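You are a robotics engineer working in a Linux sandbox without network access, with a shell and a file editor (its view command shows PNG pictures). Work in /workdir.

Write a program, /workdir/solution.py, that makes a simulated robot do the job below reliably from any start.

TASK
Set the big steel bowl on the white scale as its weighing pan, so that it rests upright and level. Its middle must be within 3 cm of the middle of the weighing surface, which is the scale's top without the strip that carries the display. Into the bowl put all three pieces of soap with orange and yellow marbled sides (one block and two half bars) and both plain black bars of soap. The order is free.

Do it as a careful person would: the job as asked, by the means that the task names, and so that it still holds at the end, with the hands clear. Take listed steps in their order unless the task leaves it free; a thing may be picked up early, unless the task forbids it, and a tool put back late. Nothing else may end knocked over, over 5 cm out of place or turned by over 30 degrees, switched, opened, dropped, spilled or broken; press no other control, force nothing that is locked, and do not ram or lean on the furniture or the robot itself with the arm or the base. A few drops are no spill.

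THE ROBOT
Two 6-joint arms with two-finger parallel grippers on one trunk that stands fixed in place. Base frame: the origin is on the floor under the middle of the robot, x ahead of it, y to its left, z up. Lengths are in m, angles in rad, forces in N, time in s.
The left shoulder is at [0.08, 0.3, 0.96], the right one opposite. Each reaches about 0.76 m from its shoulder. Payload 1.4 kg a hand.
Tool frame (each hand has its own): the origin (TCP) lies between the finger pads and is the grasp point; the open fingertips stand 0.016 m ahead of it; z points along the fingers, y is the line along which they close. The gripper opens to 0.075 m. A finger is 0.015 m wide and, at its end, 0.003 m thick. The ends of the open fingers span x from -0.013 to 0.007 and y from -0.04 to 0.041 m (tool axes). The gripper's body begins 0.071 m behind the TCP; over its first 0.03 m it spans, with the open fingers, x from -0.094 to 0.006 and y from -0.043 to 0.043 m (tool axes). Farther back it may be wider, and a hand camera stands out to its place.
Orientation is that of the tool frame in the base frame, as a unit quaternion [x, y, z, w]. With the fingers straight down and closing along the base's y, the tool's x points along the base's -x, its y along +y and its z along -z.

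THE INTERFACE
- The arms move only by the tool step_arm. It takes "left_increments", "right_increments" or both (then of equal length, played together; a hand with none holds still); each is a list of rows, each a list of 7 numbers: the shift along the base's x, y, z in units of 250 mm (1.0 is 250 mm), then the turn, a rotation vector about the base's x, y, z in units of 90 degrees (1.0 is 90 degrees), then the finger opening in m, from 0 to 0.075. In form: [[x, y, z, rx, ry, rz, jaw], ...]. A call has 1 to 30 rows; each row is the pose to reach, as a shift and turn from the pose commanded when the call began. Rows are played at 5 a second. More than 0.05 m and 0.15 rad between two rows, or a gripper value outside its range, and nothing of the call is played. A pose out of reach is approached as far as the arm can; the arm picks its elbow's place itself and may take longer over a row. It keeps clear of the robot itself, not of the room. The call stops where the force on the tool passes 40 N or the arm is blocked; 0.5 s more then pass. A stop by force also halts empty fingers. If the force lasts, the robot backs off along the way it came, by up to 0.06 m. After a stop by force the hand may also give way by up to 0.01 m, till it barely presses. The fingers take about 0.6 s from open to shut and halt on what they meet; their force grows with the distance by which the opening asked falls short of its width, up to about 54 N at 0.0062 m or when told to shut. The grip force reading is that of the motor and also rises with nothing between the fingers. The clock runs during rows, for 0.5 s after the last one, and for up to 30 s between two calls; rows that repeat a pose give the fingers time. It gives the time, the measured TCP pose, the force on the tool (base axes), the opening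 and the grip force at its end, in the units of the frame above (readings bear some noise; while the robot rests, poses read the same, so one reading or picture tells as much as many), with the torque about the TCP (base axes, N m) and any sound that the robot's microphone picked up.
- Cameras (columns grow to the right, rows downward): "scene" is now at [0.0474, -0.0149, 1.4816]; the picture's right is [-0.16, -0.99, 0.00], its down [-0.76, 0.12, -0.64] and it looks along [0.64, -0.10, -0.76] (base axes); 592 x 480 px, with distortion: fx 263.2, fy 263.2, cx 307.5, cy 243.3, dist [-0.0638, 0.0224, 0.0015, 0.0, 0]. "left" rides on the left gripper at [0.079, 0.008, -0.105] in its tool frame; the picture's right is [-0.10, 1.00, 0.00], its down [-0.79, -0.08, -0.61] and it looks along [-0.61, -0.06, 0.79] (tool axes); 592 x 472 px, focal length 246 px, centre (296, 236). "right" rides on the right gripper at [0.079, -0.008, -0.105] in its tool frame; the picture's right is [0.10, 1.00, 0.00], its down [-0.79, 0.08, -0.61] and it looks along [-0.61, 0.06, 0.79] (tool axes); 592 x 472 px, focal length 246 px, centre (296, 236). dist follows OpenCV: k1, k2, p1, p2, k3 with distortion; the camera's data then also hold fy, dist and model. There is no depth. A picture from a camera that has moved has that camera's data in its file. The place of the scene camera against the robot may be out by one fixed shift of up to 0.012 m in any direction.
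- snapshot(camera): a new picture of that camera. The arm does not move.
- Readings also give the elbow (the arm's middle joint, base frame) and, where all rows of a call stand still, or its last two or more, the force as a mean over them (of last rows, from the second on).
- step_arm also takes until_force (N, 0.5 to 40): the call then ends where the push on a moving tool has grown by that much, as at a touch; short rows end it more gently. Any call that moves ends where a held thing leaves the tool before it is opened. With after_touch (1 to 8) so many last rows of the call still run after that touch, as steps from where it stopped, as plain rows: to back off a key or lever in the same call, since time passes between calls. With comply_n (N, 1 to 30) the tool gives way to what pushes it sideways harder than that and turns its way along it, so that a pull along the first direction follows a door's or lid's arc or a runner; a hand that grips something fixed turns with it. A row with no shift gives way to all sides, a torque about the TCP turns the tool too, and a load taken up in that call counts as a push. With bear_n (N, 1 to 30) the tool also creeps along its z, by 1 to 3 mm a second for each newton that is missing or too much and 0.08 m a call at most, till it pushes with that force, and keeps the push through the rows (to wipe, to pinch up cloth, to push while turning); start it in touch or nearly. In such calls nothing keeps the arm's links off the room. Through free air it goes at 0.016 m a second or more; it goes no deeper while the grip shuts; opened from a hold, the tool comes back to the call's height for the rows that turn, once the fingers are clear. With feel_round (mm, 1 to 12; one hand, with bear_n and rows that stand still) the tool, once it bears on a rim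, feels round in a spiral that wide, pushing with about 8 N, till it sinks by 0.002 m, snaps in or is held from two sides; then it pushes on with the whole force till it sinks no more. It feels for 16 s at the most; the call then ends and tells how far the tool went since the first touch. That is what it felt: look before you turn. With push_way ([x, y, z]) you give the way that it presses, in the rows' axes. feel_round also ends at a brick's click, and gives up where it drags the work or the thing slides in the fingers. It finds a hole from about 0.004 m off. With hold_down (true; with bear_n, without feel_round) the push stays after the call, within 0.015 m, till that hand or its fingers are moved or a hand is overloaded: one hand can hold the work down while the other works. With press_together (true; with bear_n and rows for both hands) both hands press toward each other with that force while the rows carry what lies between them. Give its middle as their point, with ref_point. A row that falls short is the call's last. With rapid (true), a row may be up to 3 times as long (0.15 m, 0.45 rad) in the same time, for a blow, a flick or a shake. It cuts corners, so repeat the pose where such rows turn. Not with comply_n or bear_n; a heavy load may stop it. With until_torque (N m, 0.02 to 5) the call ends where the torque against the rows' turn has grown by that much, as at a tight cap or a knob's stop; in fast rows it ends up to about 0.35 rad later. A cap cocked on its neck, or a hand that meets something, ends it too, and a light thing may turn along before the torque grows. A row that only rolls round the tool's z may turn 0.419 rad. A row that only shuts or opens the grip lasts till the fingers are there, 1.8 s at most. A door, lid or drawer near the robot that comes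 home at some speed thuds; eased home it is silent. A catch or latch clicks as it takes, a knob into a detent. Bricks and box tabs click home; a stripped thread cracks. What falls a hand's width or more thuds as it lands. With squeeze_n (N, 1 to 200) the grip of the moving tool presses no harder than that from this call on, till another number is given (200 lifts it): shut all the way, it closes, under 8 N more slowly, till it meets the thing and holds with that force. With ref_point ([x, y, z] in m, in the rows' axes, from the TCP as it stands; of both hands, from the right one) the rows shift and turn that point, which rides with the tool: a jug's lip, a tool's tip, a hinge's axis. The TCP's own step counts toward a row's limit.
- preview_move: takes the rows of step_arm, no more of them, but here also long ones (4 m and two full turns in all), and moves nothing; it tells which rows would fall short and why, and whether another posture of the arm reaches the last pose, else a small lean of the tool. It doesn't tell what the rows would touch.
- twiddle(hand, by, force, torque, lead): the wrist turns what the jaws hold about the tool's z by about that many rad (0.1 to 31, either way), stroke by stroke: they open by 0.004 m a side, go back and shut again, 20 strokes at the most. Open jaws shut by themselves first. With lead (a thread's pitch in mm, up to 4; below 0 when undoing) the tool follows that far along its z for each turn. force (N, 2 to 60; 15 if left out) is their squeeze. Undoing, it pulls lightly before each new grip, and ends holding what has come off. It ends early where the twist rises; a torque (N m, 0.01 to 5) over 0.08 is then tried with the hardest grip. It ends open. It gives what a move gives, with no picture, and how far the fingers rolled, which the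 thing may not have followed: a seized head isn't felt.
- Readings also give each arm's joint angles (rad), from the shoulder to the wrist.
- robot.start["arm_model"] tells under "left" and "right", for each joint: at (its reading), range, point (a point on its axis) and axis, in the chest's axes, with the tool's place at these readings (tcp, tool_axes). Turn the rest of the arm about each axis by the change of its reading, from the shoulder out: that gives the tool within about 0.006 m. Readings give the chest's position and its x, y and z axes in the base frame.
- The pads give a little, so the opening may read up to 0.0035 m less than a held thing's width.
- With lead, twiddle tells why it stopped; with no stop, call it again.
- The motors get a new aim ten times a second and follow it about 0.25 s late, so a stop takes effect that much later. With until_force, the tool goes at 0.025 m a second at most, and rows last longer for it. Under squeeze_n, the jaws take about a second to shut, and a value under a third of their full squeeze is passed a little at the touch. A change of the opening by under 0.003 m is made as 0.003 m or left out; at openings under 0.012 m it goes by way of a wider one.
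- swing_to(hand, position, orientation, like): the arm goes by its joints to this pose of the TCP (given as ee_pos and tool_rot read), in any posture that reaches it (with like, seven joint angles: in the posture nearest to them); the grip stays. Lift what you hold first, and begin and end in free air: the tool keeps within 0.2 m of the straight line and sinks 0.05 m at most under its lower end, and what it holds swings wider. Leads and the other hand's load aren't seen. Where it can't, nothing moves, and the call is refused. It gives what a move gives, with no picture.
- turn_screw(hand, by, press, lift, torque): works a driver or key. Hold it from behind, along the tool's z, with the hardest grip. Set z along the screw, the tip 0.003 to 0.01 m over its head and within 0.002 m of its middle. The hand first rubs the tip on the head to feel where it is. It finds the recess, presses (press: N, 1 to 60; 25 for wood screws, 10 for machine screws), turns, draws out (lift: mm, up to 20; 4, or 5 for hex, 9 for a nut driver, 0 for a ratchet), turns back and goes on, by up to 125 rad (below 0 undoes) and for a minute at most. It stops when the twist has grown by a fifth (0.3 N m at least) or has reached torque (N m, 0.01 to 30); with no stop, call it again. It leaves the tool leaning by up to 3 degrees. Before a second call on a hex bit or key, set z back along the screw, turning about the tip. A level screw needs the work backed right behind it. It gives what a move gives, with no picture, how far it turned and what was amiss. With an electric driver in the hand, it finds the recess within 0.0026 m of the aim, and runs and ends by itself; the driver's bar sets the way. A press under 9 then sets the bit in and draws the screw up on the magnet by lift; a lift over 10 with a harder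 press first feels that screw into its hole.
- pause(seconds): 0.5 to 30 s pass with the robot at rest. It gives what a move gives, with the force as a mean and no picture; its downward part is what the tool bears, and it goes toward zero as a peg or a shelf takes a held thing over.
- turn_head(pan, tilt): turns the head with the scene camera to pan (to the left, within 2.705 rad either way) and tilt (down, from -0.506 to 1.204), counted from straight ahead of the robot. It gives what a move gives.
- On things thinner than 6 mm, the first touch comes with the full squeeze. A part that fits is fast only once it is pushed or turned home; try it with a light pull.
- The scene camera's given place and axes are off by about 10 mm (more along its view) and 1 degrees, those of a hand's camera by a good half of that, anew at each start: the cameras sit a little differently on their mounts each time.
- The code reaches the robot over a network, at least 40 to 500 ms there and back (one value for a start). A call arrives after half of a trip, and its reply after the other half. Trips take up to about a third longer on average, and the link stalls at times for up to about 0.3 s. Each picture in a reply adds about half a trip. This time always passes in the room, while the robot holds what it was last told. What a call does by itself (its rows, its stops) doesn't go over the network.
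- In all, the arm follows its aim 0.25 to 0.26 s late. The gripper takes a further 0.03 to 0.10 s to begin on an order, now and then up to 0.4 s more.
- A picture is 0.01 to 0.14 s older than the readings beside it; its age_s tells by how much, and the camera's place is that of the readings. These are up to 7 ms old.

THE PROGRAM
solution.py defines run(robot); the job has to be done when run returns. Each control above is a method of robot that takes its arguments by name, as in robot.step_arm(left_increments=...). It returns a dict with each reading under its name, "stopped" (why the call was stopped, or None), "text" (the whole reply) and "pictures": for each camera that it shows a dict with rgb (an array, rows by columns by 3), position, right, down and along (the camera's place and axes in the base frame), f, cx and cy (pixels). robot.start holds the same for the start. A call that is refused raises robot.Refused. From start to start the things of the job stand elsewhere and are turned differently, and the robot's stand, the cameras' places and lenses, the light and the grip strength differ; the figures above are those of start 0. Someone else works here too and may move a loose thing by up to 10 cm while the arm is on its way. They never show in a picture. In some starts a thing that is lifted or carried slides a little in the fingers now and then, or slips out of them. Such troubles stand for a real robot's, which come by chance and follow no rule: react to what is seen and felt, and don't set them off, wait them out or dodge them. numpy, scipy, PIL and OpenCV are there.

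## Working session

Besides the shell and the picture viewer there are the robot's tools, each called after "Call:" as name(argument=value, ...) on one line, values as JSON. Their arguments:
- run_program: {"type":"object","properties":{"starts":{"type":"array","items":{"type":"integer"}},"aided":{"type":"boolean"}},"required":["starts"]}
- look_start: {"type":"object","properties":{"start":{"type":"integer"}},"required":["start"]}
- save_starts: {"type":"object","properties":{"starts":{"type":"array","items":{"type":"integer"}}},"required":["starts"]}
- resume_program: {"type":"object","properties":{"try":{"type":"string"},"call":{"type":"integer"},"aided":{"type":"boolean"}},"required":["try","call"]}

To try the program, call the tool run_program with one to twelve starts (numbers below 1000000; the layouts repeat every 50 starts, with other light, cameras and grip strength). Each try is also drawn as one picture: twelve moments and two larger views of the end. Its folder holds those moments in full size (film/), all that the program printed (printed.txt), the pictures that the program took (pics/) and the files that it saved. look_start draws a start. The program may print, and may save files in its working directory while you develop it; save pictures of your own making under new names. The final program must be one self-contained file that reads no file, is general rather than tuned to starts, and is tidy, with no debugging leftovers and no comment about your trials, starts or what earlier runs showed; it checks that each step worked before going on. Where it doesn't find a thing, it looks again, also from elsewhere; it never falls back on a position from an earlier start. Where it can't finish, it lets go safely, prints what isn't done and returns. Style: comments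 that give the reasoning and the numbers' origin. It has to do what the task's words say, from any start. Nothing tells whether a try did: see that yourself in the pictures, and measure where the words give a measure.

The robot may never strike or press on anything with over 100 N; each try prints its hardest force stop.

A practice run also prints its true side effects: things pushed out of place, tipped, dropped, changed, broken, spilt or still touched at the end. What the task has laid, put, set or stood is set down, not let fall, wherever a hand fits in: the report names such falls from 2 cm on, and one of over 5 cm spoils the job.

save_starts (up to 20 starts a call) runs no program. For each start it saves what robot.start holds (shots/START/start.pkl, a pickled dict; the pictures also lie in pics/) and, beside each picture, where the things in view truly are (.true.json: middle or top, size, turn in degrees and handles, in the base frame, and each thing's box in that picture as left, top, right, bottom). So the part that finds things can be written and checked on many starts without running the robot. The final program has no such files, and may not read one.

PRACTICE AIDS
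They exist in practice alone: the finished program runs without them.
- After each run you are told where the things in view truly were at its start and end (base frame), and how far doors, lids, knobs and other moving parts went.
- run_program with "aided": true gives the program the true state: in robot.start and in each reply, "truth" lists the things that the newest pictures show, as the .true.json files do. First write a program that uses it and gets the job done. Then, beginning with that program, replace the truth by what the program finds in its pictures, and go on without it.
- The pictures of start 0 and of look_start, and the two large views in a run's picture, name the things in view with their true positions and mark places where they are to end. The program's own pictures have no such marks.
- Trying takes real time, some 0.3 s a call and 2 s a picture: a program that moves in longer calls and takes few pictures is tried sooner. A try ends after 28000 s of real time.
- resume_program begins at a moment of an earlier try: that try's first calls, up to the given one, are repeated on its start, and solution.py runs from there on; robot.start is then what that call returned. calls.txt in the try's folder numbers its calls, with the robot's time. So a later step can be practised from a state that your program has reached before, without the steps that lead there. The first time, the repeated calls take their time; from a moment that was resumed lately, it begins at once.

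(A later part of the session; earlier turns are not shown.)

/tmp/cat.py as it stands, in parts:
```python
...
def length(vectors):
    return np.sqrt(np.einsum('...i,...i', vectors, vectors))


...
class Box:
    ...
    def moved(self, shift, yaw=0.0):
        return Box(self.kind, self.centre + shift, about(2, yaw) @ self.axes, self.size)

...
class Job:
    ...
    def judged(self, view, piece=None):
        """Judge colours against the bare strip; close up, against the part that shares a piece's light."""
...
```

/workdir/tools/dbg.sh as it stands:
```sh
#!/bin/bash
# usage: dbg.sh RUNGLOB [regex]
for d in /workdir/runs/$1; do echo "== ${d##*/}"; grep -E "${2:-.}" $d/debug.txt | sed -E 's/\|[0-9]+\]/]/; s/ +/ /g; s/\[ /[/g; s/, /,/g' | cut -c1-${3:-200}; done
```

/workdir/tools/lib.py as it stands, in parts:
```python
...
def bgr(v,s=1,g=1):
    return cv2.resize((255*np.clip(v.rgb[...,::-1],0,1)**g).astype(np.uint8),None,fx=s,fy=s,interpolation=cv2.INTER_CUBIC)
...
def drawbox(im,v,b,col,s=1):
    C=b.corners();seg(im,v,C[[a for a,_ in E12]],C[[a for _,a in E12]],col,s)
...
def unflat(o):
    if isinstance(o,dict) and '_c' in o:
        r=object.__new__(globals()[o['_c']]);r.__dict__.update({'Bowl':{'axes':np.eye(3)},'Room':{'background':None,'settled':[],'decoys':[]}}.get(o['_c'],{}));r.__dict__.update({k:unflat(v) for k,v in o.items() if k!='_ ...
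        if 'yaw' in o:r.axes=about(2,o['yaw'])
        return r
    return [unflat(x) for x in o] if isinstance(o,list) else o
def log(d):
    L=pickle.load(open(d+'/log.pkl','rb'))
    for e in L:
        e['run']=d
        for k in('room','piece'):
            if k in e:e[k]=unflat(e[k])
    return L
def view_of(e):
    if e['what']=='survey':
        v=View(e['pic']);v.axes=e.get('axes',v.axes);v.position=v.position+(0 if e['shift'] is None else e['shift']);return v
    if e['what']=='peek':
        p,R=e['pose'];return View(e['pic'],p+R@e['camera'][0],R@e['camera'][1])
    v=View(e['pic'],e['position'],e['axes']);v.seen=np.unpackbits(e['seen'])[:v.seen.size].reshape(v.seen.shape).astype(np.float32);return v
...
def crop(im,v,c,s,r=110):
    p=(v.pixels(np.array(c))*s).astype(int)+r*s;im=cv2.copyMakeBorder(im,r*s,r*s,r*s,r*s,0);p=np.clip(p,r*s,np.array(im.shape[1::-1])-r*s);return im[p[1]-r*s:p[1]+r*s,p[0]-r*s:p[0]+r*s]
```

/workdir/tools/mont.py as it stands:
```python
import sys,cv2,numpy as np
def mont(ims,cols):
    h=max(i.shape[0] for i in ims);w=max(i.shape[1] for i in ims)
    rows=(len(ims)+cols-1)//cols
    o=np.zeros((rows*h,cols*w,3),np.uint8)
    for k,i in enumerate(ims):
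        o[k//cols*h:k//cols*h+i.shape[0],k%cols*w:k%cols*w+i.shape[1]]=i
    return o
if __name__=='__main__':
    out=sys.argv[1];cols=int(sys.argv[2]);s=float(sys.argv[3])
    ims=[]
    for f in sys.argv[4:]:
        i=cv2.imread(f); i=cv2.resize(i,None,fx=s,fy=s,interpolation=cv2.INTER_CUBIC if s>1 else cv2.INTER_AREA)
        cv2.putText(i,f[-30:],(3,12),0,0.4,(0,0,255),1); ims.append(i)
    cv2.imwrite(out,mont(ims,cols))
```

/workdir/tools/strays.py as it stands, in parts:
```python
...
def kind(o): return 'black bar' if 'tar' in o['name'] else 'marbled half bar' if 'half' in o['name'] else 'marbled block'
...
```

```bash
cd /workdir; tools/dbg.sh "036_start109" "SURVEY|truth|GRIP|piece|STUDY|SETBACK|DROP|took|miss" 200 | sed -n '/DROP/,/\[22[0-9]\] STUDY/p'; tools/dbg.sh "036_start110" "SURVEY|truth|GRIP|piece|STUDY|SETBACK|DROP|took|miss" 200 | sed -n '/DROP/,/\[300\] SETB/p'
```

```text
[81] DROP at [-56 279 1029]
[83] SETBACK the load slipped out of the fingers ['transfer','lay','travel','_dropplay','play'] [[488,218,1059],[251,-500,1105]]
[87] SURVEY pile 0 bowl [0 6 0] lack[-21,141,874]88/27 lack[-21,141,900]88/27 half[-66,291,879]71/37 half[-66,291,916]71/37 ed b[-29,255,878]165/35
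[87] truth steb[559,-73,940](93,0) kit [562,-80,878](90,None) marh[494,210,916](-93,0) marh[495,209,879](-91,0) marb[541,169,882](77,90) tarr[541,65,900](-92,0) tarr[536,61,873](-90,0)
[87] GRIP marbled block rel [2 -1 17] p[525 189 895] head -12 tilt 21 bank 4 w 42 56 at [-29 255 878] 165 0.0 back [-0.348 0.021 0.937] cost 0.228
[87] GRIP marbled half bar rel [-8 -24 5] p[476 201 920] head 69 tilt 41 bank -8 w 22 50 at [-66 291 916] 71 0.0 back [-0.262 -0.336 0.905] cost 0.059
[92] STUDY 0.69 [-66 291 916] abs [485 226 916] size [89 22 37] yaw 70 tilt 0.0 shift [1 -1 2] true [('marbled soap h',[494,210,916],-93.0,0)]
[92] GRIP marbled half bar rel [-8 -24 4] p[476 202 920] head 60 tilt 40 bank -2 w 22 50 at [-66 291 916] 70 0.0 back [-0.238 -0.338 0.911] cost 0.061
[94] piece 0.68[-2 -2 3]-1 err [-9 14 4] [0.4 -2.4 0. ]
[97] piece 0.63[2 3 -1]1 err [-9 14 3] [0.5 -2.5 0.2]
[100] piece 0.61[1 3 0]0 err [-9 13 3] [0.6 -2.4 0.4]
[103] took 22
[104] peek took ('mar',[497,209,916],-101.0,3)
[105] move miss [3 1 6] lead [3 0 0] slack 19
[131] move miss [1 2 6] lead [-1 2 11] slack 10
[135] SURVEY pile 1 bowl [1 6 0] lack[-21,141,874]88/27 lack[-21,141,900]88/27 half[-64,291,878]71/37 ed b[-25,252,878]163/35
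[135] GRIP marbled block rel [-16 5 11] p[510 192 889] head -25 tilt 46 bank 15 w 42 70 at [-25 252 878] 163 0.0 back [-0.668 0.095 0.738] cost 0.121
[140] STUDY 0.51 [-40 257 878] abs [510 191 878] size [88 42 35] yaw 161 tilt 0.0 shift [-13 1 0] true [('marbled soap h',[495,209,879],-91.0,0)]
[140] GRIP marbled block rel [-27 9 15] p[483 200 892] head -17 tilt 41 bank 7 w 42 70 at [-40 257 878] 161 0.0 back [-0.25 -0.048 0.967] cost 0.113
[142] piece 0.44[-10 3 -12]-8 err [13 9 14] [0.4 -2.4 0.8]
[144] piece 0.61[4 4 3]-4 err [10 6 12] [0.5 -2.2 0.6]
[147] piece 0.56[3 -1 5]-9 err [8 7 8] [0.7 -2.2 0.6]
[149] piece 0.54[4 -1 -1]-7 err [6 7 8] [0.8 -2.2 0.5]
[151] piece 0.53[7 -6 -2]-8 err [3 10 8] [0.9 -2.4 0.5]
[156] SETBACK the fingers shut to 0 mm instead of 42 mm ['transfer','pick','take'] [[494,215,889],[251,-500,1105]]
[160] SURVEY pile 1 bowl [1 6 0] lack[-21,141,874]88/27 lack[-21,141,900]88/27 half[-76,348,878]73/37 ed b[-17,246,881]165/42
[160] truth steb[559,-73,940](93,0) kit [562,-80,878](90,None) marh[558,-88,894](-179,91) marh[484,266,879](-88,0) marb[544,165,882](75,90) tarr[541,65,900](-92,0) tarr[536,61,873](-90,0)
[160] GRIP marbled block rel [-29 7 12] p[504 188 893] head 1 tilt 50 bank 0 w 35 63 at [-17 246 881] 165 0.0 back [-0.405 -0.011 0.914] cost 0.073
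[165] STUDY 0.50 [-17 246 881] abs [534 180 881] size [88 35 42] yaw 165 tilt 0.0 shift [2 -2 -2] true [('marbled soap b',[544,165,882],75.0,90)]
[165] GRIP marbled block rel [-29 7 12] p[505 187 893] head 1 tilt 51 bank 0 w 35 63 at [-17 246 881] 165 0.0 back [-0.404 -0.009 0.915] cost 0.072
[167] piece 0.68[-7 1 4]-1 err [-11 14 6] [-0.2 -1.9 0.6]
[170] piece 0.67[-7 1 2]0 err [-9 14 6] [-0.2 -2. 0.6]
[172] piece 0.67[-2 3 2]5 err [-9 11 5] [-0.1 -2. 0.4]
[177] took 35
[178] peek took ('mar',[549,175,882],96.0,90)
[211] move miss [0 2 10] lead [-1 1 11] slack 41
[212] move miss [0 2 -5] lead [-1 3 6] slack 24
[216] SURVEY pile 2 bowl [1 6 0] lack[-21,141,874]88/27 lack[-21,141,900]88/27 half[-76,348,878]73/37
[216] GRIP marbled half bar rel [-7 -24 4] p[468 258 883] head 73 tilt 40 bank -0 w 22 50 at [-76 348 878] 73 0.0 back [-0.123 -0.387 0.914] cost 0.062
[221] STUDY 0.75 [-76 348 878] abs [475 283 878] size [89 22 37] yaw 73 tilt 0.0 shift [1 -2 -1] true [('marbled soap h',[484,266,879],-88.0,0)]
[235] DROP at [-57 331 936]
[237] SETBACK the load slipped out of the fingers ['transfer','lay','travel','_dropplay','play'] [[483,241,941],[251,-500,1105]]
[241] SURVEY pile 2 bowl [1 6 0] lack[-21,141,874]88/27 lack[-21,141,900]88/27 half[-59,332,878]66/37
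[241] truth steb[559,-73,940](93,0) kit [562,-80,878](90,None) marh[558,-88,894](-179,91) marh[500,249,879](-94,0) marb[566,-76,928](43,88) tarr[541,65,900](-92,0) tarr[536,61,873](-90,0)
[241] GRIP marbled half bar rel [-10 -23 4] p[482 243 883] head 67 tilt 47 bank -6 w 22 50 at [-59 332 878] 66 0.0 back [-0.252 -0.335 0.908] cost 0.067
[246] STUDY 0.88 [-59 332 878] abs [492 266 878] size [89 22 37] yaw 66 tilt 0.0 shift [0 0 1] true [('marbled soap h',[500,249,879],-94.0,0)]
[246] GRIP marbled half bar rel [-10 -23 5] p[482 243 883] head 67 tilt 47 bank -6 w 22 50 at [-59 332 878] 66 0.0 back [-0.255 -0.335 0.907] cost 0.067
[248] piece 0.88[1 -2 3]-1 err [-10 14 4] [0.3 -2.3 -0. ]
[250] piece 0.82[-2 -4 1]0 err [-9 15 4] [0.2 -2.4 -0. ]
[254] piece 0.82[-1 -1 2]0 err [-9 15 3] [0.2 -2.4 -0. ]
[258] took 21
[259] peek took ('mar',[500,249,880],-93.0,6)
[262] SETBACK the load slipped out of the fingers ['transfer','lay','travel','_dropplay','play'] [[477,182,993],[251,-500,1105]]
[272] SURVEY pile 2 bowl [1 6 0] lack[-21,141,874]88/27 lack[-21,141,900]88/27
[272] truth steb[559,-73,940](93,0) kit [562,-80,878](90,None) marh[558,-88,894](-179,91) marh[312,198,11](-180,90) marb[566,-76,928](43,88) tarr[541,65,900](-92,0) tarr[536,61,873](-90,0)
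[272] GRIP black bar rel [1 27 13] p[531 102 913] head -76 tilt 47 bank -0 w 58 75 at [-21 141 900] 88 0.0 back [-0.127 0.527 0.84 ] cost 0.114
[277] STUDY 0.73 [-20 146 900] abs [531 81 900] size [88 58 27] yaw 90 tilt 0.0 shift [4 0 -2] true [('tar soap bar',[541,65,900],-92.0,0)]
[277] GRIP black bar rel [0 25 13] p[531 106 914] head -76 tilt 45 bank -0 w 58 75 at [-20 146 900] 90 0.0 back [-0.097 0.396 0.913] cost 0.098
[279] piece 0.79[-1 5 5]-1 err [-11 15 5] [0.9 -2.2 0.4]
[281] piece 0.70[0 4 3]-2 err [-12 14 4] [0.9 -2.2 0.4]
[284] piece 0.76[-2 -1 3]0 err [-9 15 2] [0.9 -2.3 0.3]
[289] took 60
[290] peek took ('tar',[545,62,900],-83.0,0)
[322] move miss [0 0 5] lead [0 0 10] slack 37
[333] SURVEY pile 3 bowl [1 6 0] lack[-22,142,874]93/27
[333] GRIP black bar rel [-1 24 9] p[527 100 883] head -79 tilt 44 bank 3 w 58 75 at [-22 142 874] 93 0.0 back [-0.101 0.242 0.965] cost 0.109
[337] piece 0.89[1 -5 -6]-4 0.49[-14 -9 -8]-4 err [-8 13 3] [0.9 -2.4 0.3]
[340] piece 0.84[1 -5 -1]0 err [-9 15 2] [0.9 -2.4 0.1]
[343] piece 0.82[0 -3 0]0 err [-9 16 2] [0.8 -2.4 0.3]
[348] took 58
[349] peek took ('tar',[540,60,874],-83.0,1)
[352] DROP at [-20 216 1019]
[354] SETBACK the load slipped out of the fingers ['transfer','lay','travel','_dropplay','play'] [[527,173,1034],[251,-500,1105]]
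[362] SURVEY pile 3 bowl [1 5 0] lack[-16,215,874]108/27 half[-112,18,871]88/22
[362] truth steb[559,-73,940](93,0) marh[312,198,11](-180,90) marb[567,-77,928](43,89) tarr[541,-107,937](-50,58) tarr[537,137,874](-72,1)
[362] GRIP marbled half bar rel [1 33 3] p[439 -14 874] head 13 tilt 42 bank -16 w 37 51 at [-112 18 871] 88 0.0 back [-0.146 0.66 0.737] cost 0.320
[362] GRIP marbled half bar rel [1 32 3] p[439 -15 874] head 61 tilt 31 bank -22 w 37 65 at [-112 18 871] 88 0.0 back [-0.428 0.554 0.714] cost 0.409
[362] GRIP black bar rel [-5 15 12] p[530 165 886] head -79 tilt 19 bank 6 w 58 75 at [-16 215 874] 108 0.0 back [-0.037 -0.381 0.924] cost 0.176
[367] STUDY 0.94 [-21 219 874] abs [530 154 874] size [88 58 27] yaw 109 tilt 0.0 shift [0 -2 1] true [('tar soap bar',[537,137,874],-72.0,1)]
[367] GRIP black bar rel [5 -14 13] p[535 140 886] head -78 tilt 26 bank 7 w 58 75 at [-21 219 874] 109 0.0 back [-0.114 -0.064 0.991] cost 0.171
[369] piece 1.07[-1 0 0]-2 err [-7 15 4] [0.5 -2.2 0.2]
[372] piece 1.05[1 2 2]0 err [-8 15 5] [0.5 -2.5 0.1]
[375] piece 1.06[0 0 1]0 err [-9 15 3] [0.8 -2.3 -0.1]
[382] took 59
[383] peek took ('tar',[539,137,876],-77.0,6)
[409] move miss [-1 -2 -8] lead [2 1 1] slack 29
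[419] SURVEY pile 4 bowl [1 6 0] 
[426] GRIP marbled half bar rel [0 -26 17] p[551 354 895] head 81 tilt 41 bank -9 w 22 36 at [1 445 878] 90 0.0 back [-0.169 -0.07 0.983] cost 0.297
[431] STUDY 0.75 [-2 457 880] abs [549 391 880] size [89 37 22] yaw 88 tilt 37.9 shift [2 -6 0] true [('tar soap bar',[538,-23,950],-67.0,45)]
[431] GRIP marbled half bar rel [-8 -25 10] p[541 366 890] head 84 tilt 54 bank -38 w 37 51 at [-2 457 880] 88 37.9 back [-0.612 -0.217 0.761] cost 0.211
[434] piece 0.39[-2 0 7]3/36 err [-12 19 7] [1.1 -2.4 0.6]
[434] SETBACK the marbled half bar is not where it was seen ['transfer','pick','sight_piece','accept'] [[505,352,963],[253,-502,1105]]
[444] SURVEY pile 4 bowl [1 6 0] 
[444] truth steb[559,-73,940](93,0) marb[564,-82,929](32,84) tarr[534,-109,938](-51,68) tarr[538,-23,950](-67,45)
[453] GRIP marbled half bar rel [-1 -25 13] p[563 341 884] head 83 tilt 14 bank -9 w 37 51 at [13 432 871] 88 0.0 back [-0.153 -0.309 0.939] cost 0.227
[458] STUDY 0.70 [-3 456 881] abs [548 391 881] size [89 37 22] yaw 87 tilt 36.4 shift [9 -2 -4] true [('tar soap bar',[538,-23,950],-67.0,45)]
[458] GRIP marbled half bar rel [-9 -25 11] p[539 366 892] head 84 tilt 52 bank -36 w 37 51 at [-3 456 881] 87 36.4 back [-0.586 -0.232 0.776] cost 0.206
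[460] piece 0.36[-9 -5 13]2/34 err [-18 17 10] [1.1 -2.4 0.2]
[460] SETBACK the marbled half bar is not where it was seen ['transfer','pick','sight_piece','accept'] [[504,352,964],[253,-502,1105]]
[468] SURVEY pile 4 bowl [1 6 0] half[-111,33,871]88/22
[468] truth steb[559,-73,940](93,0) marh[312,198,11](-180,90) marb[564,-82,929](32,84) tarr[534,-109,938](-51,68) tarr[538,-23,950](-67,45)
[468] GRIP marbled half bar rel [1 30 4] p[441 -2 875] head 12 tilt 42 bank -15 w 37 51 at [-111 33 871] 88 0.0 back [-0.149 0.609 0.779] cost 0.251
[468] GRIP marbled half bar rel [1 31 3] p[441 -1 874] head 64 tilt 24 bank -22 w 37 51 at [-111 33 871] 88 0.0 back [-0.335 0.519 0.786] cost 0.433
[468] SETBACK the bowl hangs over the marbled half bar ['transfer','pick','check_overhang'] [[260,496,1102],[253,-502,1105]]
[476] SURVEY pile 4 bowl [1 6 0] 
[476] truth steb[559,-73,940](93,0) marb[564,-82,929](32,84) tarr[534,-109,938](-51,68) tarr[538,-23,950](-67,45)
[489] took 14
[490] peek took ('ste',[559,-71,941],93.0,1)
[500] move miss [0 0 6] lead [25 20 66] slack 92
[547] SURVEY pile 4 bowl [-1 -47 0] 
[555] GRIP marbled half bar rel [0 -25 15] p[570 346 886] head -84 tilt 14 bank 10 w 37 51 at [19 436 871] 89 0.0 back [-0.175 -0.152 0.973] cost 0.228
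[560] STUDY 0.71 [-4 456 882] abs [547 390 882] size [89 37 22] yaw 87 tilt 36.8 shift [13 -3 -5] true [('tar soap bar',[535,-77,950],-66.0,45)]
[560] GRIP marbled half bar rel [-8 -25 10] p[539 365 892] head 85 tilt 50 bank -37 w 37 51 at [-4 456 882] 87 36.8 back [-0.596 -0.066 0.8 ] cost 0.202
[562] piece 0.38[-2 4 6]5/36 err [-15 19 9] [1.1 -2.2 0.1]
[562] SETBACK the marbled half bar is not where it was seen ['transfer','pick','sight_piece','accept'] [[504,361,967],[252,-500,1106]]
[572] SURVEY pile 4 bowl [-1 -47 0] 
[572] truth steb[557,-126,940](93,0) marb[563,-137,928](37,89) tarr[533,-162,938](-50,68) tarr[535,-77,950](-66,45)
[580] GRIP marbled half bar rel [0 -25 14] p[571 345 885] head 82 tilt 14 bank -9 w 37 51 at [20 436 871] 90 0.0 back [-0.156 -0.316 0.936] cost 0.234
[585] STUDY 0.72 [-3 456 881] abs [548 391 881] size [89 37 22] yaw 87 tilt 36.6 shift [14 -2 -5] true [('tar soap bar',[535,-77,950],-66.0,45)]
[585] GRIP marbled half bar rel [-9 -25 11] p[539 366 892] head 84 tilt 51 bank -37 w 37 51 at [-3 456 881] 87 36.6 back [-0.593 -0.142 0.793] cost 0.206
[587] piece 0.39[-6 -1 9]6/35 err [-16 18 9] [1. -2.2 0.2]
[587] SETBACK the marbled half bar is not where it was seen ['transfer','pick','sight_piece','accept'] [[503,358,966],[252,-500,1106]]
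[597] SURVEY pile 4 bowl [0 -46 0] 
[597] truth steb[557,-126,940](93,0) marb[563,-137,928](37,89) tarr[533,-162,938](-50,68) tarr[535,-77,950](-66,45)
[606] GRIP marbled half bar rel [-8 -23 19] p[549 352 905] head 69 tilt 35 bank -1 w 37 65 at [7 440 887] 69 21.8 back [-0.024 -0.034 0.999] cost 0.142
[611] STUDY 0.61 [-1 459 878] abs [550 394 878] size [89 22 37] yaw 88 tilt 0.0 shift [14 -8 -2] true [('tar soap bar',[535,-77,950],-66.0,45)]
[611] GRIP marbled half bar rel [-1 -26 17] p[549 368 895] head 82 tilt 41 bank -9 w 22 36 at [-1 459 878] 88 0.0 back [-0.191 -0.237 0.953] cost 0.302
[613] piece 0.44[0 7 24]2 err [-13 24 8] [1.5 -2.4 -0.3]
[613] SETBACK the marbled half bar is not where it was seen ['transfer','pick','sight_piece','accept'] [[536,354,981],[252,-500,1106]]
[623] SURVEY pile 4 bowl [-1 -48 0] 
[623] truth steb[557,-126,940](93,0) marb[563,-137,928](37,89) tarr[533,-162,938](-50,68) tarr[535,-77,950](-66,45)
[639] SETBACK no more of the soap is in sight ['transfer','scout'] [[253,495,1109],[248,-497,1112]]
[647] SURVEY pile 4 bowl [-1 -47 0] 
[647] truth steb[557,-126,940](93,0) marh[558,-142,894](-177,90) marb[563,-137,928](37,89) tarr[533,-162,938](-50,68) tarr[535,-77,950](-66,45)
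[655] GRIP marbled half bar rel [0 -24 13] p[571 347 884] head -84 tilt 14 bank 10 w 37 51 at [21 436 871] 89 0.0 back [-0.166 -0.131 0.977] cost 0.230
[660] STUDY 0.68 [-3 457 881] abs [548 392 881] size [89 37 22] yaw 87 tilt 35.5 shift [10 -2 -2] true [('tar soap bar',[535,-77,950],-66.0,45)]
[660] GRIP marbled half bar rel [-9 -25 11] p[539 367 892] head 84 tilt 50 bank -36 w 37 51 at [-3 457 881] 87 35.5 back [-0.576 -0.184 0.796] cost 0.210
[662] piece 0.38[-4 -5 8]5/33 err [-13 17 7] [1. -1.9 0. ]
[662] SETBACK the marbled half bar is not where it was seen ['transfer','pick','sight_piece','accept'] [[505,356,967],[248,-497,1112]]
[672] SURVEY pile 4 bowl [-1 -47 0] 
[672] truth steb[557,-126,940](93,0) marh[558,-142,894](-177,90) marb[563,-137,928](37,89) tarr[533,-162,938](-50,68) tarr[535,-77,950](-66,45)
[688] SETBACK no more of the soap is in sight ['transfer','scout'] [[247,496,1104],[249,-501,1105]]
[696] SURVEY pile 4 bowl [-1 -47 0] 
[696] truth steb[557,-126,940](93,0) marh[558,-142,894](-177,90) marb[563,-137,928](37,89) tarr[533,-162,938](-50,68) tarr[535,-77,950](-66,45)
[704] GRIP marbled half bar rel [0 25 13] p[570 395 884] head 85 tilt 14 bank -10 w 37 51 at [20 436 871] 90 0.0 back [-0.167 0.124 0.978] cost 0.224
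[709] STUDY 0.61 [-1 459 878] abs [549 393 878] size [89 22 37] yaw 87 tilt 0.0 shift [18 -7 -2] true [('tar soap bar',[535,-77,950],-66.0,45)]
[709] GRIP marbled half bar rel [-1 -26 16] p[548 367 895] head 82 tilt 41 bank -10 w 22 36 at [-1 459 878] 87 0.0 back [-0.198 -0.148 0.969] cost 0.289
[711] piece 0.41[-3 9 23]3 err [-15 12 -11] [1. -1.9 -0.7]
[714] piece 0.57[-2 -1 6]-1 err [-14 9 -14] [0.8 -1.9 -0.8]
[717] piece 0.53[-3 -6 4]0 err [-13 11 -16] [1. -2.1 -0.5]
[722] move miss [-2 -1 -5] lead [-8 -1 -27] slack 29
[727] move miss [-3 1 -21] lead [-16 4 -43] slack 35
[727] SETBACK something is in the hand's way ['transfer','pick','approach'] [[552,366,916],[249,-501,1105]]
[176] DROP at [-53 247 994]
[178] SETBACK the load slipped out of the fingers ['transfer','lay','travel','_dropplay','play'] [[514,103,1003],[253,-502,1107]]
[182] SURVEY pile 2 bowl [-5 7 0] lack[-22,144,874]89/27 lack[-22,144,900]89/27 half[-115,232,878]98/37
[182] truth steb[604,-123,940](-43,0) marh[616,-78,910](-166,61) marh[533,106,871](-77,90) marb[603,-122,898](93,90) tarr[590,17,900](-90,0) tarr[586,11,873](-90,0)
[182] GRIP marbled half bar rel [-4 25 4] p[466 132 883] head -82 tilt 40 bank 0 w 22 50 at [-115 232 878] 98 0.0 back [-0.059 0.403 0.913] cost 0.094
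[187] STUDY 0.54 [-151 292 878] abs [433 167 878] size [89 22 37] yaw 88 tilt 0.0 shift [5 -23 -2] true [('marbled soap h',[533,106,871],-77.0,90)]
[187] GRIP marbled half bar rel [0 25 4] p[433 192 883] head -91 tilt 40 bank 0 w 22 50 at [-151 292 878] 88 0.0 back [0.008 0.408 0.913] cost 0.102
[189] piece 0.21[14 2 -3]0 err [-40 35 -6] [1. 4.5 1.8]
[189] SETBACK the marbled half bar is not where it was seen ['transfer','pick','sight_piece','accept'] [[434,217,964],[253,-502,1107]]
[194] SURVEY pile 2 bowl [-5 7 0] lack[-22,144,874]89/27 lack[-22,144,900]89/27 half[-115,232,878]98/37
[194] truth steb[604,-123,940](-43,0) marh[616,-78,910](-166,61) marh[533,106,871](-77,90) marb[603,-122,898](93,90) tarr[590,17,900](-90,0) tarr[586,11,873](-90,0)
[194] GRIP marbled half bar rel [-4 25 4] p[466 132 883] head -82 tilt 40 bank 0 w 22 50 at [-115 232 878] 98 0.0 back [-0.059 0.403 0.913] cost 0.090
[199] STUDY 0.57 [-77 239 871] abs [507 114 871] size [89 37 22] yaw 101 tilt 0.0 shift [-7 1 0] true [('marbled soap h',[533,106,871],-77.0,90)]
[199] GRIP marbled half bar rel [-5 25 10] p[502 139 881] head -79 tilt 46 bank 1 w 37 65 at [-77 239 871] 101 0.0 back [-0.102 0.389 0.915] cost 0.075
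[201] piece 0.82[4 3 -3]2 err [-29 12 -7] [0.9 5.2 1.7]
[203] piece 0.84[-1 2 2]-1 err [-28 12 -9] [0.8 5.3 1.7]
[206] piece 0.92[-1 -1 0]0 err [-27 13 -9] [0.9 5.1 1.7]
[212] took 37
[213] peek took ('mar',[532,106,871],-77.0,90)
[241] move miss [-6 3 3] lead [-3 1 6] slack 22
[246] SURVEY pile 3 bowl [-5 7 0] lack[-21,144,874]89/27 lack[-21,144,900]89/27
[246] GRIP black bar rel [0 27 13] p[563 46 913] head -77 tilt 48 bank 0 w 58 75 at [-21 144 900] 89 0.0 back [-0.129 0.536 0.834] cost 0.100
[250] piece 0.71[1 7 -2]0 err [-31 10 -18] [1.6 5.7 1.8]
[253] piece 0.68[-2 5 -4]0 err [-30 7 -12] [1.6 5.4 1.6]
[256] piece 0.66[-2 0 0]-1 err [-27 8 -12] [1.7 5.2 1.8]
[262] took 60
[263] peek took ('tar',[596,16,901],-79.0,0)
[266] DROP at [-20 204 956]
[268] SETBACK the load slipped out of the fingers ['transfer','lay','travel','_dropplay','play'] [[565,104,977],[253,-502,1107]]
[273] SURVEY pile 3 bowl [-5 7 0] lack[-23,130,874]89/27 lack[-5,231,874]117/27
[273] truth steb[604,-123,940](-43,0) marh[616,-78,910](-166,61) marh[602,-118,929](-29,90) marb[603,-122,898](93,90) tarr[591,93,889](-71,18) tarr[586,11,873](-90,0)
[273] GRIP black bar rel [0 27 14] p[562 32 888] head -79 tilt 50 bank 3 w 58 75 at [-23 130 874] 89 0.0 back [-0.142 0.448 0.883] cost 0.137
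[279] STUDY 0.65 [-23 133 874] abs [561 8 874] size [88 58 27] yaw 90 tilt 0.0 shift [-1 7 -2] true [('tar soap bar',[586,11,873],-90.0,0)]
[279] GRIP black bar rel [0 25 12] p[561 32 885] head -79 tilt 49 bank 3 w 58 75 at [-23 133 874] 90 0.0 back [-0.133 0.385 0.913] cost 0.134
[281] piece 0.48[-5 5 -6]0 err [-27 4 -12] [1.4 4.9 1.8]
[284] piece 0.36[-1 -13 -3]-1 err [-27 4 -11] [1.5 4.9 1.7]
[284] SETBACK the black bar is not where it was seen ['transfer','pick','sight_piece','accept'] [[552,55,935],[253,-502,1107]]
[289] SURVEY pile 3 bowl [-5 7 0] lack[-23,130,874]89/27 lack[-5,231,874]117/27
[289] truth steb[604,-123,940](-43,0) marh[616,-78,910](-166,61) marh[602,-118,929](-29,90) marb[603,-122,898](93,90) tarr[591,93,889](-71,18) tarr[586,11,873](-90,0)
[289] GRIP black bar rel [0 26 12] p[562 30 886] head -79 tilt 50 bank 3 w 58 75 at [-23 130 874] 89 0.0 back [-0.144 0.445 0.884] cost 0.137
[295] STUDY 0.67 [-23 133 874] abs [561 8 874] size [88 58 27] yaw 89 tilt 0.0 shift [-1 10 -1] true [('tar soap bar',[586,11,873],-90.0,0)]
[295] GRIP black bar rel [0 25 12] p[561 33 885] head -79 tilt 48 bank 3 w 58 75 at [-23 133 874] 89 0.0 back [-0.136 0.395 0.909] cost 0.134
[297] piece 0.47[-6 5 -5]0 err [-28 3 -13] [1.5 4.9 1.5]
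[299] move miss [0 0 5] lead [0 0 9] slack 30
[300] piece 0.34[-2 -5 -1]-1 err [-28 3 -13] [1.6 5. 1.6]
[300] SETBACK the black bar is not where it was seen ['transfer','pick','sight_piece','accept'] [[553,57,934],[253,-502,1107]]
```

```bash
cd /workdir; cat >> tools/lib.py <<'EOF'
def study_views(e,L):
    """room with head view and the two hand views of a logged study"""
    S=[x for x in L if x['what']=='survey' and 'label' not in x and x['call']<=e['call']][-1]
    room=e['room'];j=object.__new__(Job);j.room=room;room.view=j.judged(view_of(S))
    piece=min(room.pieces,key=lambda p:length(p.centre-e['piece'].centre))
    return room,piece,[j.judged(view_of(dict(k,what='look')),piece) for k in e['looks']]
def study_picture(room,piece,views,found,shift,txt='',r=130):
    ims=[]
    for v,s,sh in [(room.view,4,0)]+[(v,1,shift) for v in views]:
        im=bgr(v,s,0.8);drawbox(im,v,piece,(0,0,255),s)
        for o in room.pieces:
            if o is not piece:drawbox(im,v,o,(255,0,0),s)
        drawbox(im,v,found.moved(sh),(0,255,0),s)
        c=crop(im,v,piece.centre,s,r if s==1 else r//3);ims.append(cv2.resize(c,(2*r,2*r)))
    im=np.hstack(ims);cv2.putText(im,txt,(3,16),0,.5,(0,255,255),2);return im
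EOF
cat > tools/studies.py <<'EOF'
exec(open('/workdir/tools/lib.py').read())
ims=[]
for d in sorted(glob.glob('/workdir/runs/'+sys.argv[1])):
    L=log(d)
    for e in L:
        if e['what']=='study' and eval(sys.argv[2],dict(e,n=int(d.split('start')[1]))):
            room,piece,views=study_views(e,L);f=unflat(e['found'])
            ims.append(study_picture(room,piece,views,f,e['shift'],'%s %d %.2f %s'%(d[-3:],e['call'],e['score'],f.kind)))
cv2.imwrite('/workdir/view/a.png',mont(ims,2));print(len(ims))
EOF
python tools/studies.py "036_*" "(n,call) in ((107,117),(109,140),(109,165),(109,431),(110,187),(110,199),(110,279),(108,261))"
```

```text
8
```

View /workdir/view/a.png

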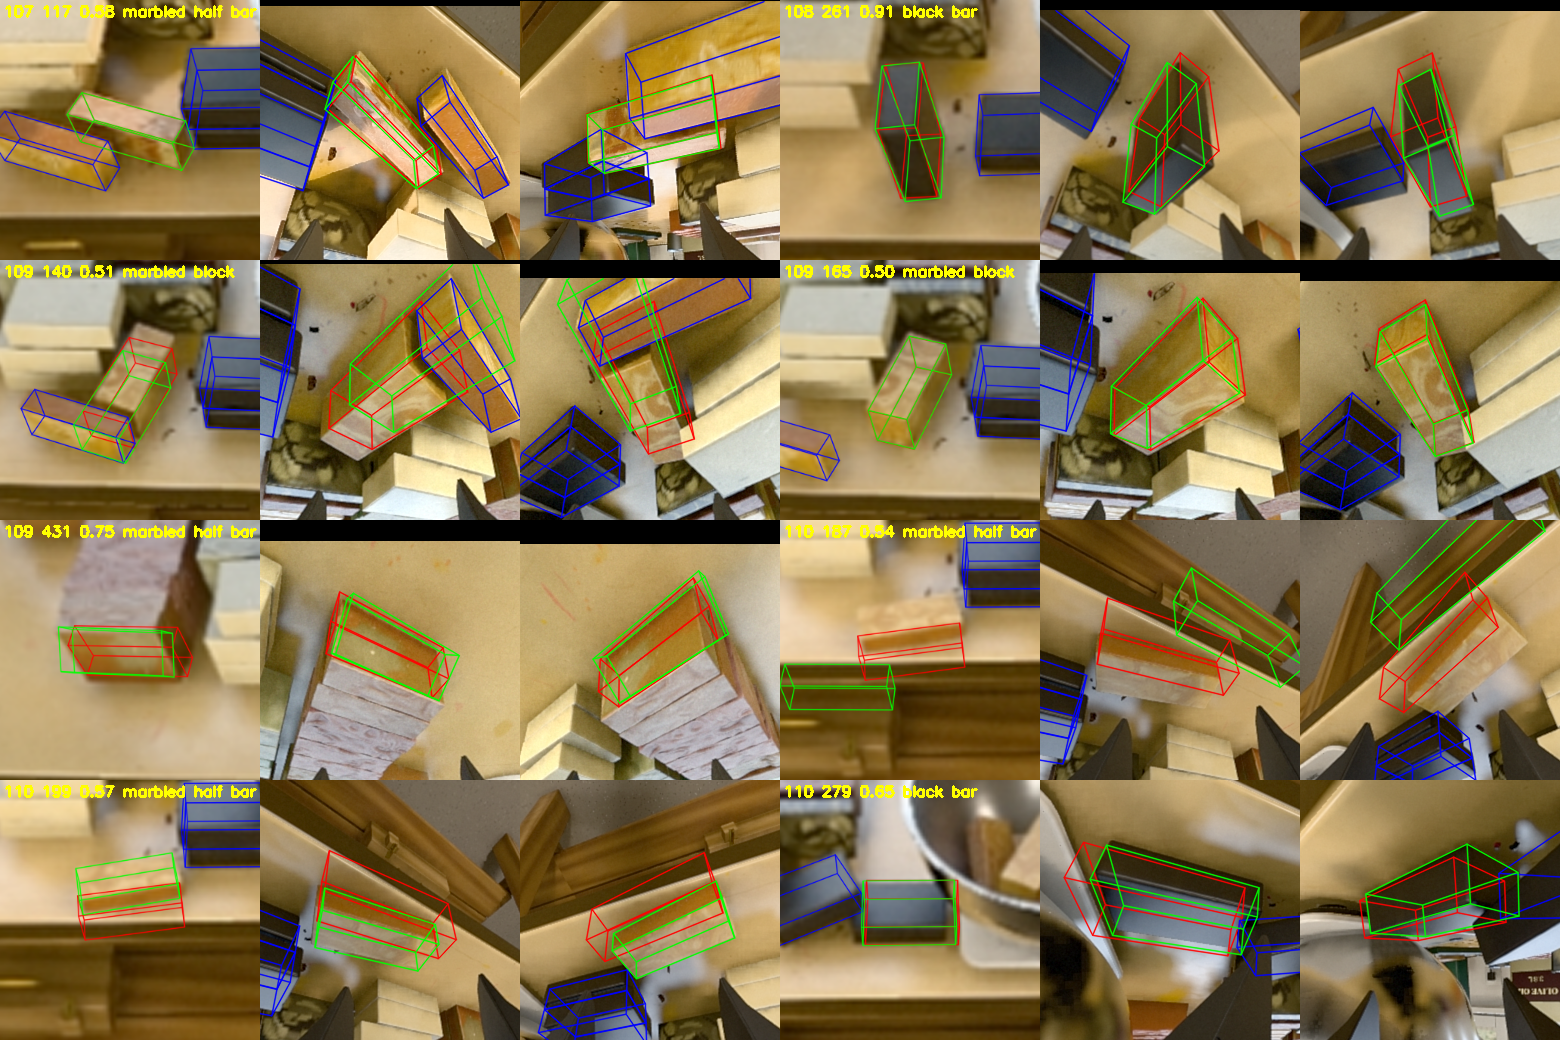

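```bash
cd /workdir; cat > tools/landings.py <<'EOF'
import glob,re,ast,numpy as np
rows=[]
for d in sorted(glob.glob('/workdir/runs/*')):
    try:L=open(d+'/debug.txt').read().split('\n')
    except: continue
    pan=None;prev=None
    for i,l in enumerate(L):
        m=re.search(r"kit \[(\d+),(-?\d+),",l)
        if m and pan is None: pan=np.array([int(m[1]),int(m[2]),0])
        m=re.search(r'peek took \(.(\w+)., (\[.*?\])',l)
        if m: took=m[1],np.array(eval(m[2]))
        m=re.search(r'GRIP (marbled block|marbled half bar|black bar)',l)
        if m: kind=m[1]
        if 'SETBACK' in l and 'slipped' in l and pan is not None and took[0]!='ste':
            dr=[x for x in L[max(0,i-3):i] if 'DROP at' in x]
            at=np.array(list(map(int,re.findall(r'-?\d+',dr[0].split('DROP at')[1])))) if dr else np.array(eval(l[l.index('[['):]))[0]-pan
            t=[x for x in L[i:i+12] if ' truth ' in x][:1]
            if not t: continue
            ps=[(n,np.array(eval(p))) for n,p in re.findall(r'(marh|marb|tarr)(\[[-\d,]+\])',t[0])]
            want={'marbled block':'marb','marbled half bar':'marh','black bar':'tarr'}[kind]
            c=[p-pan for n,p in ps if n==want and not(np.hypot(*(p-pan)[:2])<100 and p[2]>880)]
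            home=[np.array(h) for h in((-67,289,879),(-26,141,873))]
            c2=[p for p in c if min(np.linalg.norm(p-h) for h in home)>6] or c
            floor=[n for n,p in ps if p[2]<500]
            p=min(c2,key=lambda p:np.hypot(*(p-at)[:2])) if c2 else None
            rows.append((at[2],d[14:],'forced' if dr else 'NATURAL',kind[-8:],at.tolist(),None if p is None else p.tolist(),None if p is None else (p-at)[:2].tolist(),floor))
for r in sorted(rows,key=lambda r:(r[3],r[0])):print(*r[1:])
EOF
python tools/landings.py | sed 's/, /,/g; s/_start/_/'
```

```text
019_10 forced ed block [-65,464,944] [-241,400,20] [-176,-64] ['marb']
021_27 NATURAL ed block [-72,428,988] [-79,435,879] [-7,7] []
022_31 forced ed block [-77,388,990] [-220,501,16] [-143,113] ['marb']
023_27 NATURAL ed block [-63,403,998] [-36,427,879] [27,24] []
024_37 forced ed block [-58,355,1005] [-66,438,880] [-8,83] []
036_109 forced ed block [-56,279,1029] [-21,249,882] [35,-30] []
035_103 forced ed block [-55,282,1031] [-12,215,904] [43,-67] []
024_26 forced ed block [-42,267,1048] [-40,305,882] [2,38] ['marh']
035_101 forced ed block [-33,215,1048] [-38,269,882] [-5,54] ['marh']
019_11 forced ed block [-29,188,1079] [-428,307,16] [-399,119] ['marb']
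019_34 forced ed block [-53,322,1100] [-66,382,897] [-13,60] []
036_107 forced half bar [-68,295,899] [-71,299,871] [-3,4] []
024_26 forced half bar [-78,297,907] [-78,299,871] [0,2] ['marh']
022_32 forced half bar [-61,277,928] [-47,271,882] [14,-6] []
036_108 forced half bar [-62,281,929] [-58,276,879] [4,-5] []
017_17 NATURAL half bar [-89,251,932] [-71,282,879] [18,31] []
036_109 forced half bar [-57,331,936] [-62,329,879] [-5,-2] []
024_37 forced half bar [-60,302,949] [-35,278,895] [25,-24] []
023_26 NATURAL half bar [-84,289,952] [-60,307,915] [24,18] []
030_67 NATURAL half bar [-84,281,958] [-57,296,915] [27,15] []
019_8 forced half bar [-62,274,959] [-33,255,871] [29,-19] []
029_66 NATURAL half bar [-76,250,970] [-70,260,879] [6,10] []
022_32 forced half bar [-71,287,972] [-65,286,916] [6,-1] []
024_34 forced half bar [-54,257,978] [-69,251,879] [-15,-6] []
018_34 NATURAL half bar [-114,215,987] [-102,230,879] [12,15] []
036_107 forced half bar [-55,250,987] [-48,235,879] [7,-15] []
024_38 forced half bar [-45,235,993] [-47,235,873] [-2,0] []
036_109 NATURAL half bar [-85,262,993] [-250,278,11] [-165,16] ['marh']
036_110 forced half bar [-53,247,994] [-79,236,871] [-26,-11] []
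023_34 NATURAL half bar [-85,208,1011] [-260,123,19] [-175,-85] ['marh']
030_38 NATURAL half bar [-78,232,1016] [-72,204,878] [6,-28] []
031_114 NATURAL half bar [-74,219,1025] [-59,229,905] [15,10] []
035_106 forced half bar [-33,228,1028] [-38,230,879] [-5,2] []
021_26 NATURAL half bar [-70,192,1056] [-68,195,906] [2,3] []
035_105 forced half bar [-11,158,1062] [-17,174,926] [-6,16] []
019_11 forced half bar [-59,258,1064] [-67,234,872] [-8,-24] []
019_34 forced lack bar [-29,148,900] [-32,145,873] [-3,-3] []
031_77 NATURAL lack bar [-27,207,907] [-22,178,874] [5,-29] []
024_26 NATURAL lack bar [-70,201,914] [-62,170,874] [8,-31] ['marh']
021_25 NATURAL lack bar [-46,187,924] [-33,143,873] [13,-44] []
018_34 NATURAL lack bar [-41,179,933] [-48,218,889] [-7,39] []
036_108 forced lack bar [-24,191,933] [-31,200,874] [-7,9] []
035_106 forced lack bar [-26,183,937] [-30,214,890] [-4,31] []
036_107 forced lack bar [-24,187,938] [-26,188,874] [-2,1] []
024_38 forced lack bar [-16,188,948] [-3,210,892] [13,22] []
032_100 NATURAL lack bar [-32,224,949] [-25,176,900] [7,-48] []
024_34 NATURAL lack bar [-67,197,950] [-92,186,874] [-25,-11] []
030_67 NATURAL lack bar [-35,216,950] [-16,162,900] [19,-54] []
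024_37 forced lack bar [-52,221,951] [-40,229,875] [12,8] []
018_34 NATURAL lack bar [-45,201,953] [-36,207,892] [9,6] []
030_72 NATURAL lack bar [-29,205,955] [-29,215,890] [0,10] []
036_110 forced lack bar [-20,204,956] [-21,223,889] [-1,19] []
017_1 NATURAL lack bar [-42,179,958] [-27,161,900] [15,-18] []
020_14 NATURAL lack bar [-41,194,960] [-29,167,900] [12,-27] []
035_103 forced lack bar [-23,202,962] [-22,205,874] [1,3] []
035_105 forced lack bar [-29,206,965] [-49,232,887] [-20,26] []
035_104 forced lack bar [-25,199,967] [-32,214,890] [-7,15] []
024_34 NATURAL lack bar [-39,130,972] [-23,128,900] [16,-2] []
036_108 NATURAL lack bar [-61,235,975] [-52,225,906] [9,-10] []
024_37 forced lack bar [-23,91,995] [-25,142,873] [-2,51] []
031_75 NATURAL lack bar [-38,229,1003] [-26,205,875] [12,-24] []
019_10 forced lack bar [-23,219,1008] [-30,216,890] [-7,-3] ['marb']
036_109 forced lack bar [-20,216,1019] [-25,217,874] [-5,1] ['marh']
032_100 NATURAL lack bar [-36,242,1041] [-10,216,891] [26,-26] []
035_106 forced lack bar [-15,122,1050] None None []
036_108 forced lack bar [-21,176,1056] [-55,210,906] [-34,34] []
035_103 forced lack bar [-16,165,1059] [-101,273,873] [-85,108] []
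019_11 forced lack bar [-29,85,1062] [-25,141,873] [4,56] []
022_33 NATURAL lack bar [-58,267,1094] [-28,220,905] [30,-47] []
019_8 forced lack bar [-36,172,1127] [-28,151,874] [8,-21] []
```

```bash
cd /workdir; cat tools/strays.py | head -60
```

```text
# usage: strays.py RUNGLOB...  : replays the head's search on every survey in which a piece had strayed
exec(open('/workdir/tools/lib.py').read())
from multiprocessing import Pool
import os;NOMINAL=os.environ.get('NOMINAL')
def kind(o): return 'black bar' if 'tar' in o['name'] else 'marbled half bar' if 'half' in o['name'] else 'marbled block'
def cases(d):
    out=[];ref=None;last=None
    for e in log(d):
        if e['what']!='survey' or 'label' in e or not e['truth']:continue
        r=e['room'];t=e['truth'];pan=T(t,'pan')
        if pan:off=(r.pan-pan[0]['top'])*[1,1,0]
        th=[(kind(o),np.array(o['centre'])+off,o) for o in T(t,'marbled')+T(t,'tar soap')]
        th=[x for x in th if r.bowl.outside(x[1])>0 and x[1][2]>.8]
        if ref is None:home=th
        stray=[x for x in th if min(length(x[1]-h[1]) for h in home if h[0]==x[0])>.012] if all(any(h[0]==x[0] for h in home) for x in th) else []
        miss=WANTED-Counter(p.kind for p in r.pile)
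        if not stray and len(th)==sum(miss.values()):
            if NOMINAL and th and (ref is None or len(r.pile) in(0,2,4)):out.append((ref,e,th,stray,miss))
            ref=e
        elif NOMINAL:pass
        elif ref is not None:
            key=[(x[0],tuple(np.round(x[1]*200))) for x in stray]
            if key!=last:out.append((ref,e,th,stray,miss))
            last=key
    return out
def first_view(d,e):
    fs=sorted(glob.glob(d+'/pics/*_scene.json'))
    S=[s for s in log(d) if s['what']=='survey'][0]
    i=[k for k,f in enumerate(fs) if np.array_equal(cv2.imread(f[:-4]+'png')[...,::-1],e['pic']['rgb'])][0]
    for f in fs[:i+1][::-1]:
        j=json.load(open(f))
        if length(np.subtract(j['along'],S['pic']['along']))<.02:
            return dict(pic=dict(S['pic'],rgb=cv2.imread(f[:-4]+'png')[...,::-1]),axes=S['axes'])
    return {}
def one(d):
    job=Job(Fake(0));res=[]
    for ref,e,th,stray,miss in cases(d):
        v0=None
        if ref:job.room=ref['room'];v0=job.judged(view_of(ref));v0.hide(ref['room'].bowl.skin(),2);v0=v0.without(ref['room'].pieces)
        r=job.room=e['room'];r.background,r.settled,r.decoys=v0,ref['room'].pieces if ref else [],[]
        if ref and length(np.subtract(e['pic']['along'],ref['pic']['along']))>.02:e=dict(e,**first_view(d,e))
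        v=r.view=job.judged(view_of(e));v.hide(r.bowl.skin(),2);t=time.time();F=find_pieces(v,r,miss);t=time.time()-t
        err=[min([length(f.centre-x[1]) for f in F if f.kind==x[0]],default=9) for x in th]
        false=[f for f in F if min([length(f.centre-x[1]) for x in th if f.kind==x[0]],default=9)>.04]
        bad=max(err,default=0)>.015 or false
        txt='%s %d %.0fs '%(d[-11:],e['call'],t)+' '.join('%s%s t%d e%d'%(x[0][-8:-4],np.round((x[1]-r.pan*[1,1,0])*1000).astype(int).tolist(),x[2]['tilt'],min(999,q*1000)) for x,q in zip(th,err) if q>.015 or any(x is s for s in stray))+''.join(' FALSE %s%s'%(f.kind[-8:-4],np.round((f.centre-r.pan*[1,1,0])*1000).astype(int).tolist()) for f in false)
        im=None
        if bad:
            im=bgr(v,4)
            for f in F:drawbox(im,v,f,(255,0,0),4)
            for x in stray:cv2.circle(im,tuple((v.pixels(x[1])*4+2).astype(int).tolist()),4,(0,255,0),-1)
            im=crop(im,v,(stray[0][1] if stray else r.pan+[-.05,.3,0]),4,46).copy();cv2.putText(im,'%s %d'%(d[-11:],e['call']),(3,16),0,.5,(0,255,255),2)
        res.append((txt,im));ERR=[(x[0],q,max([box_score(v,f,f.centre[None],f.axes[None],0)[0] for f in F if f.kind==x[0]],default=0)) for x,q in zip(th,err)];res[-1]+=(ERR,)
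    return res
if __name__=='__main__':
    cv2.setNumThreads(1)
    with Pool(2) as p:R=sum(p.map(one,[d for g in sys.argv[1:] for d in sorted(glob.glob('/workdir/runs/'+g))],1),[])
    for k in WANTED:print(k,'err/score',np.percentile([(1000*min(x[1],1),x[2]) for r in R for x in r[2] if x[0]==k] or [(0,0)],[0,10,50,90,100],axis=0).T.round(2).tolist())
    R=[r[:2] for r in R if not NOMINAL or r[1] is not None]
    for t,im in R:print('BAD' if im is not None else 'ok ',t.replace(', ',','))
```

```bash
cd /workdir; (python tools/strays.py "019_*" "02[2-4]_*" "03[0-6]_*" > /tmp/strays_before.txt 2>&1; grep -c "^ok" /tmp/strays_before.txt; grep "^BAD" /tmp/strays_before.txt | cut -c1-170; tail -1 /tmp/strays_before.txt)
```

```text
Still running in the background as job /tmp/bash_jobs.1000/8cb7f21062fc (pid 12720).
```

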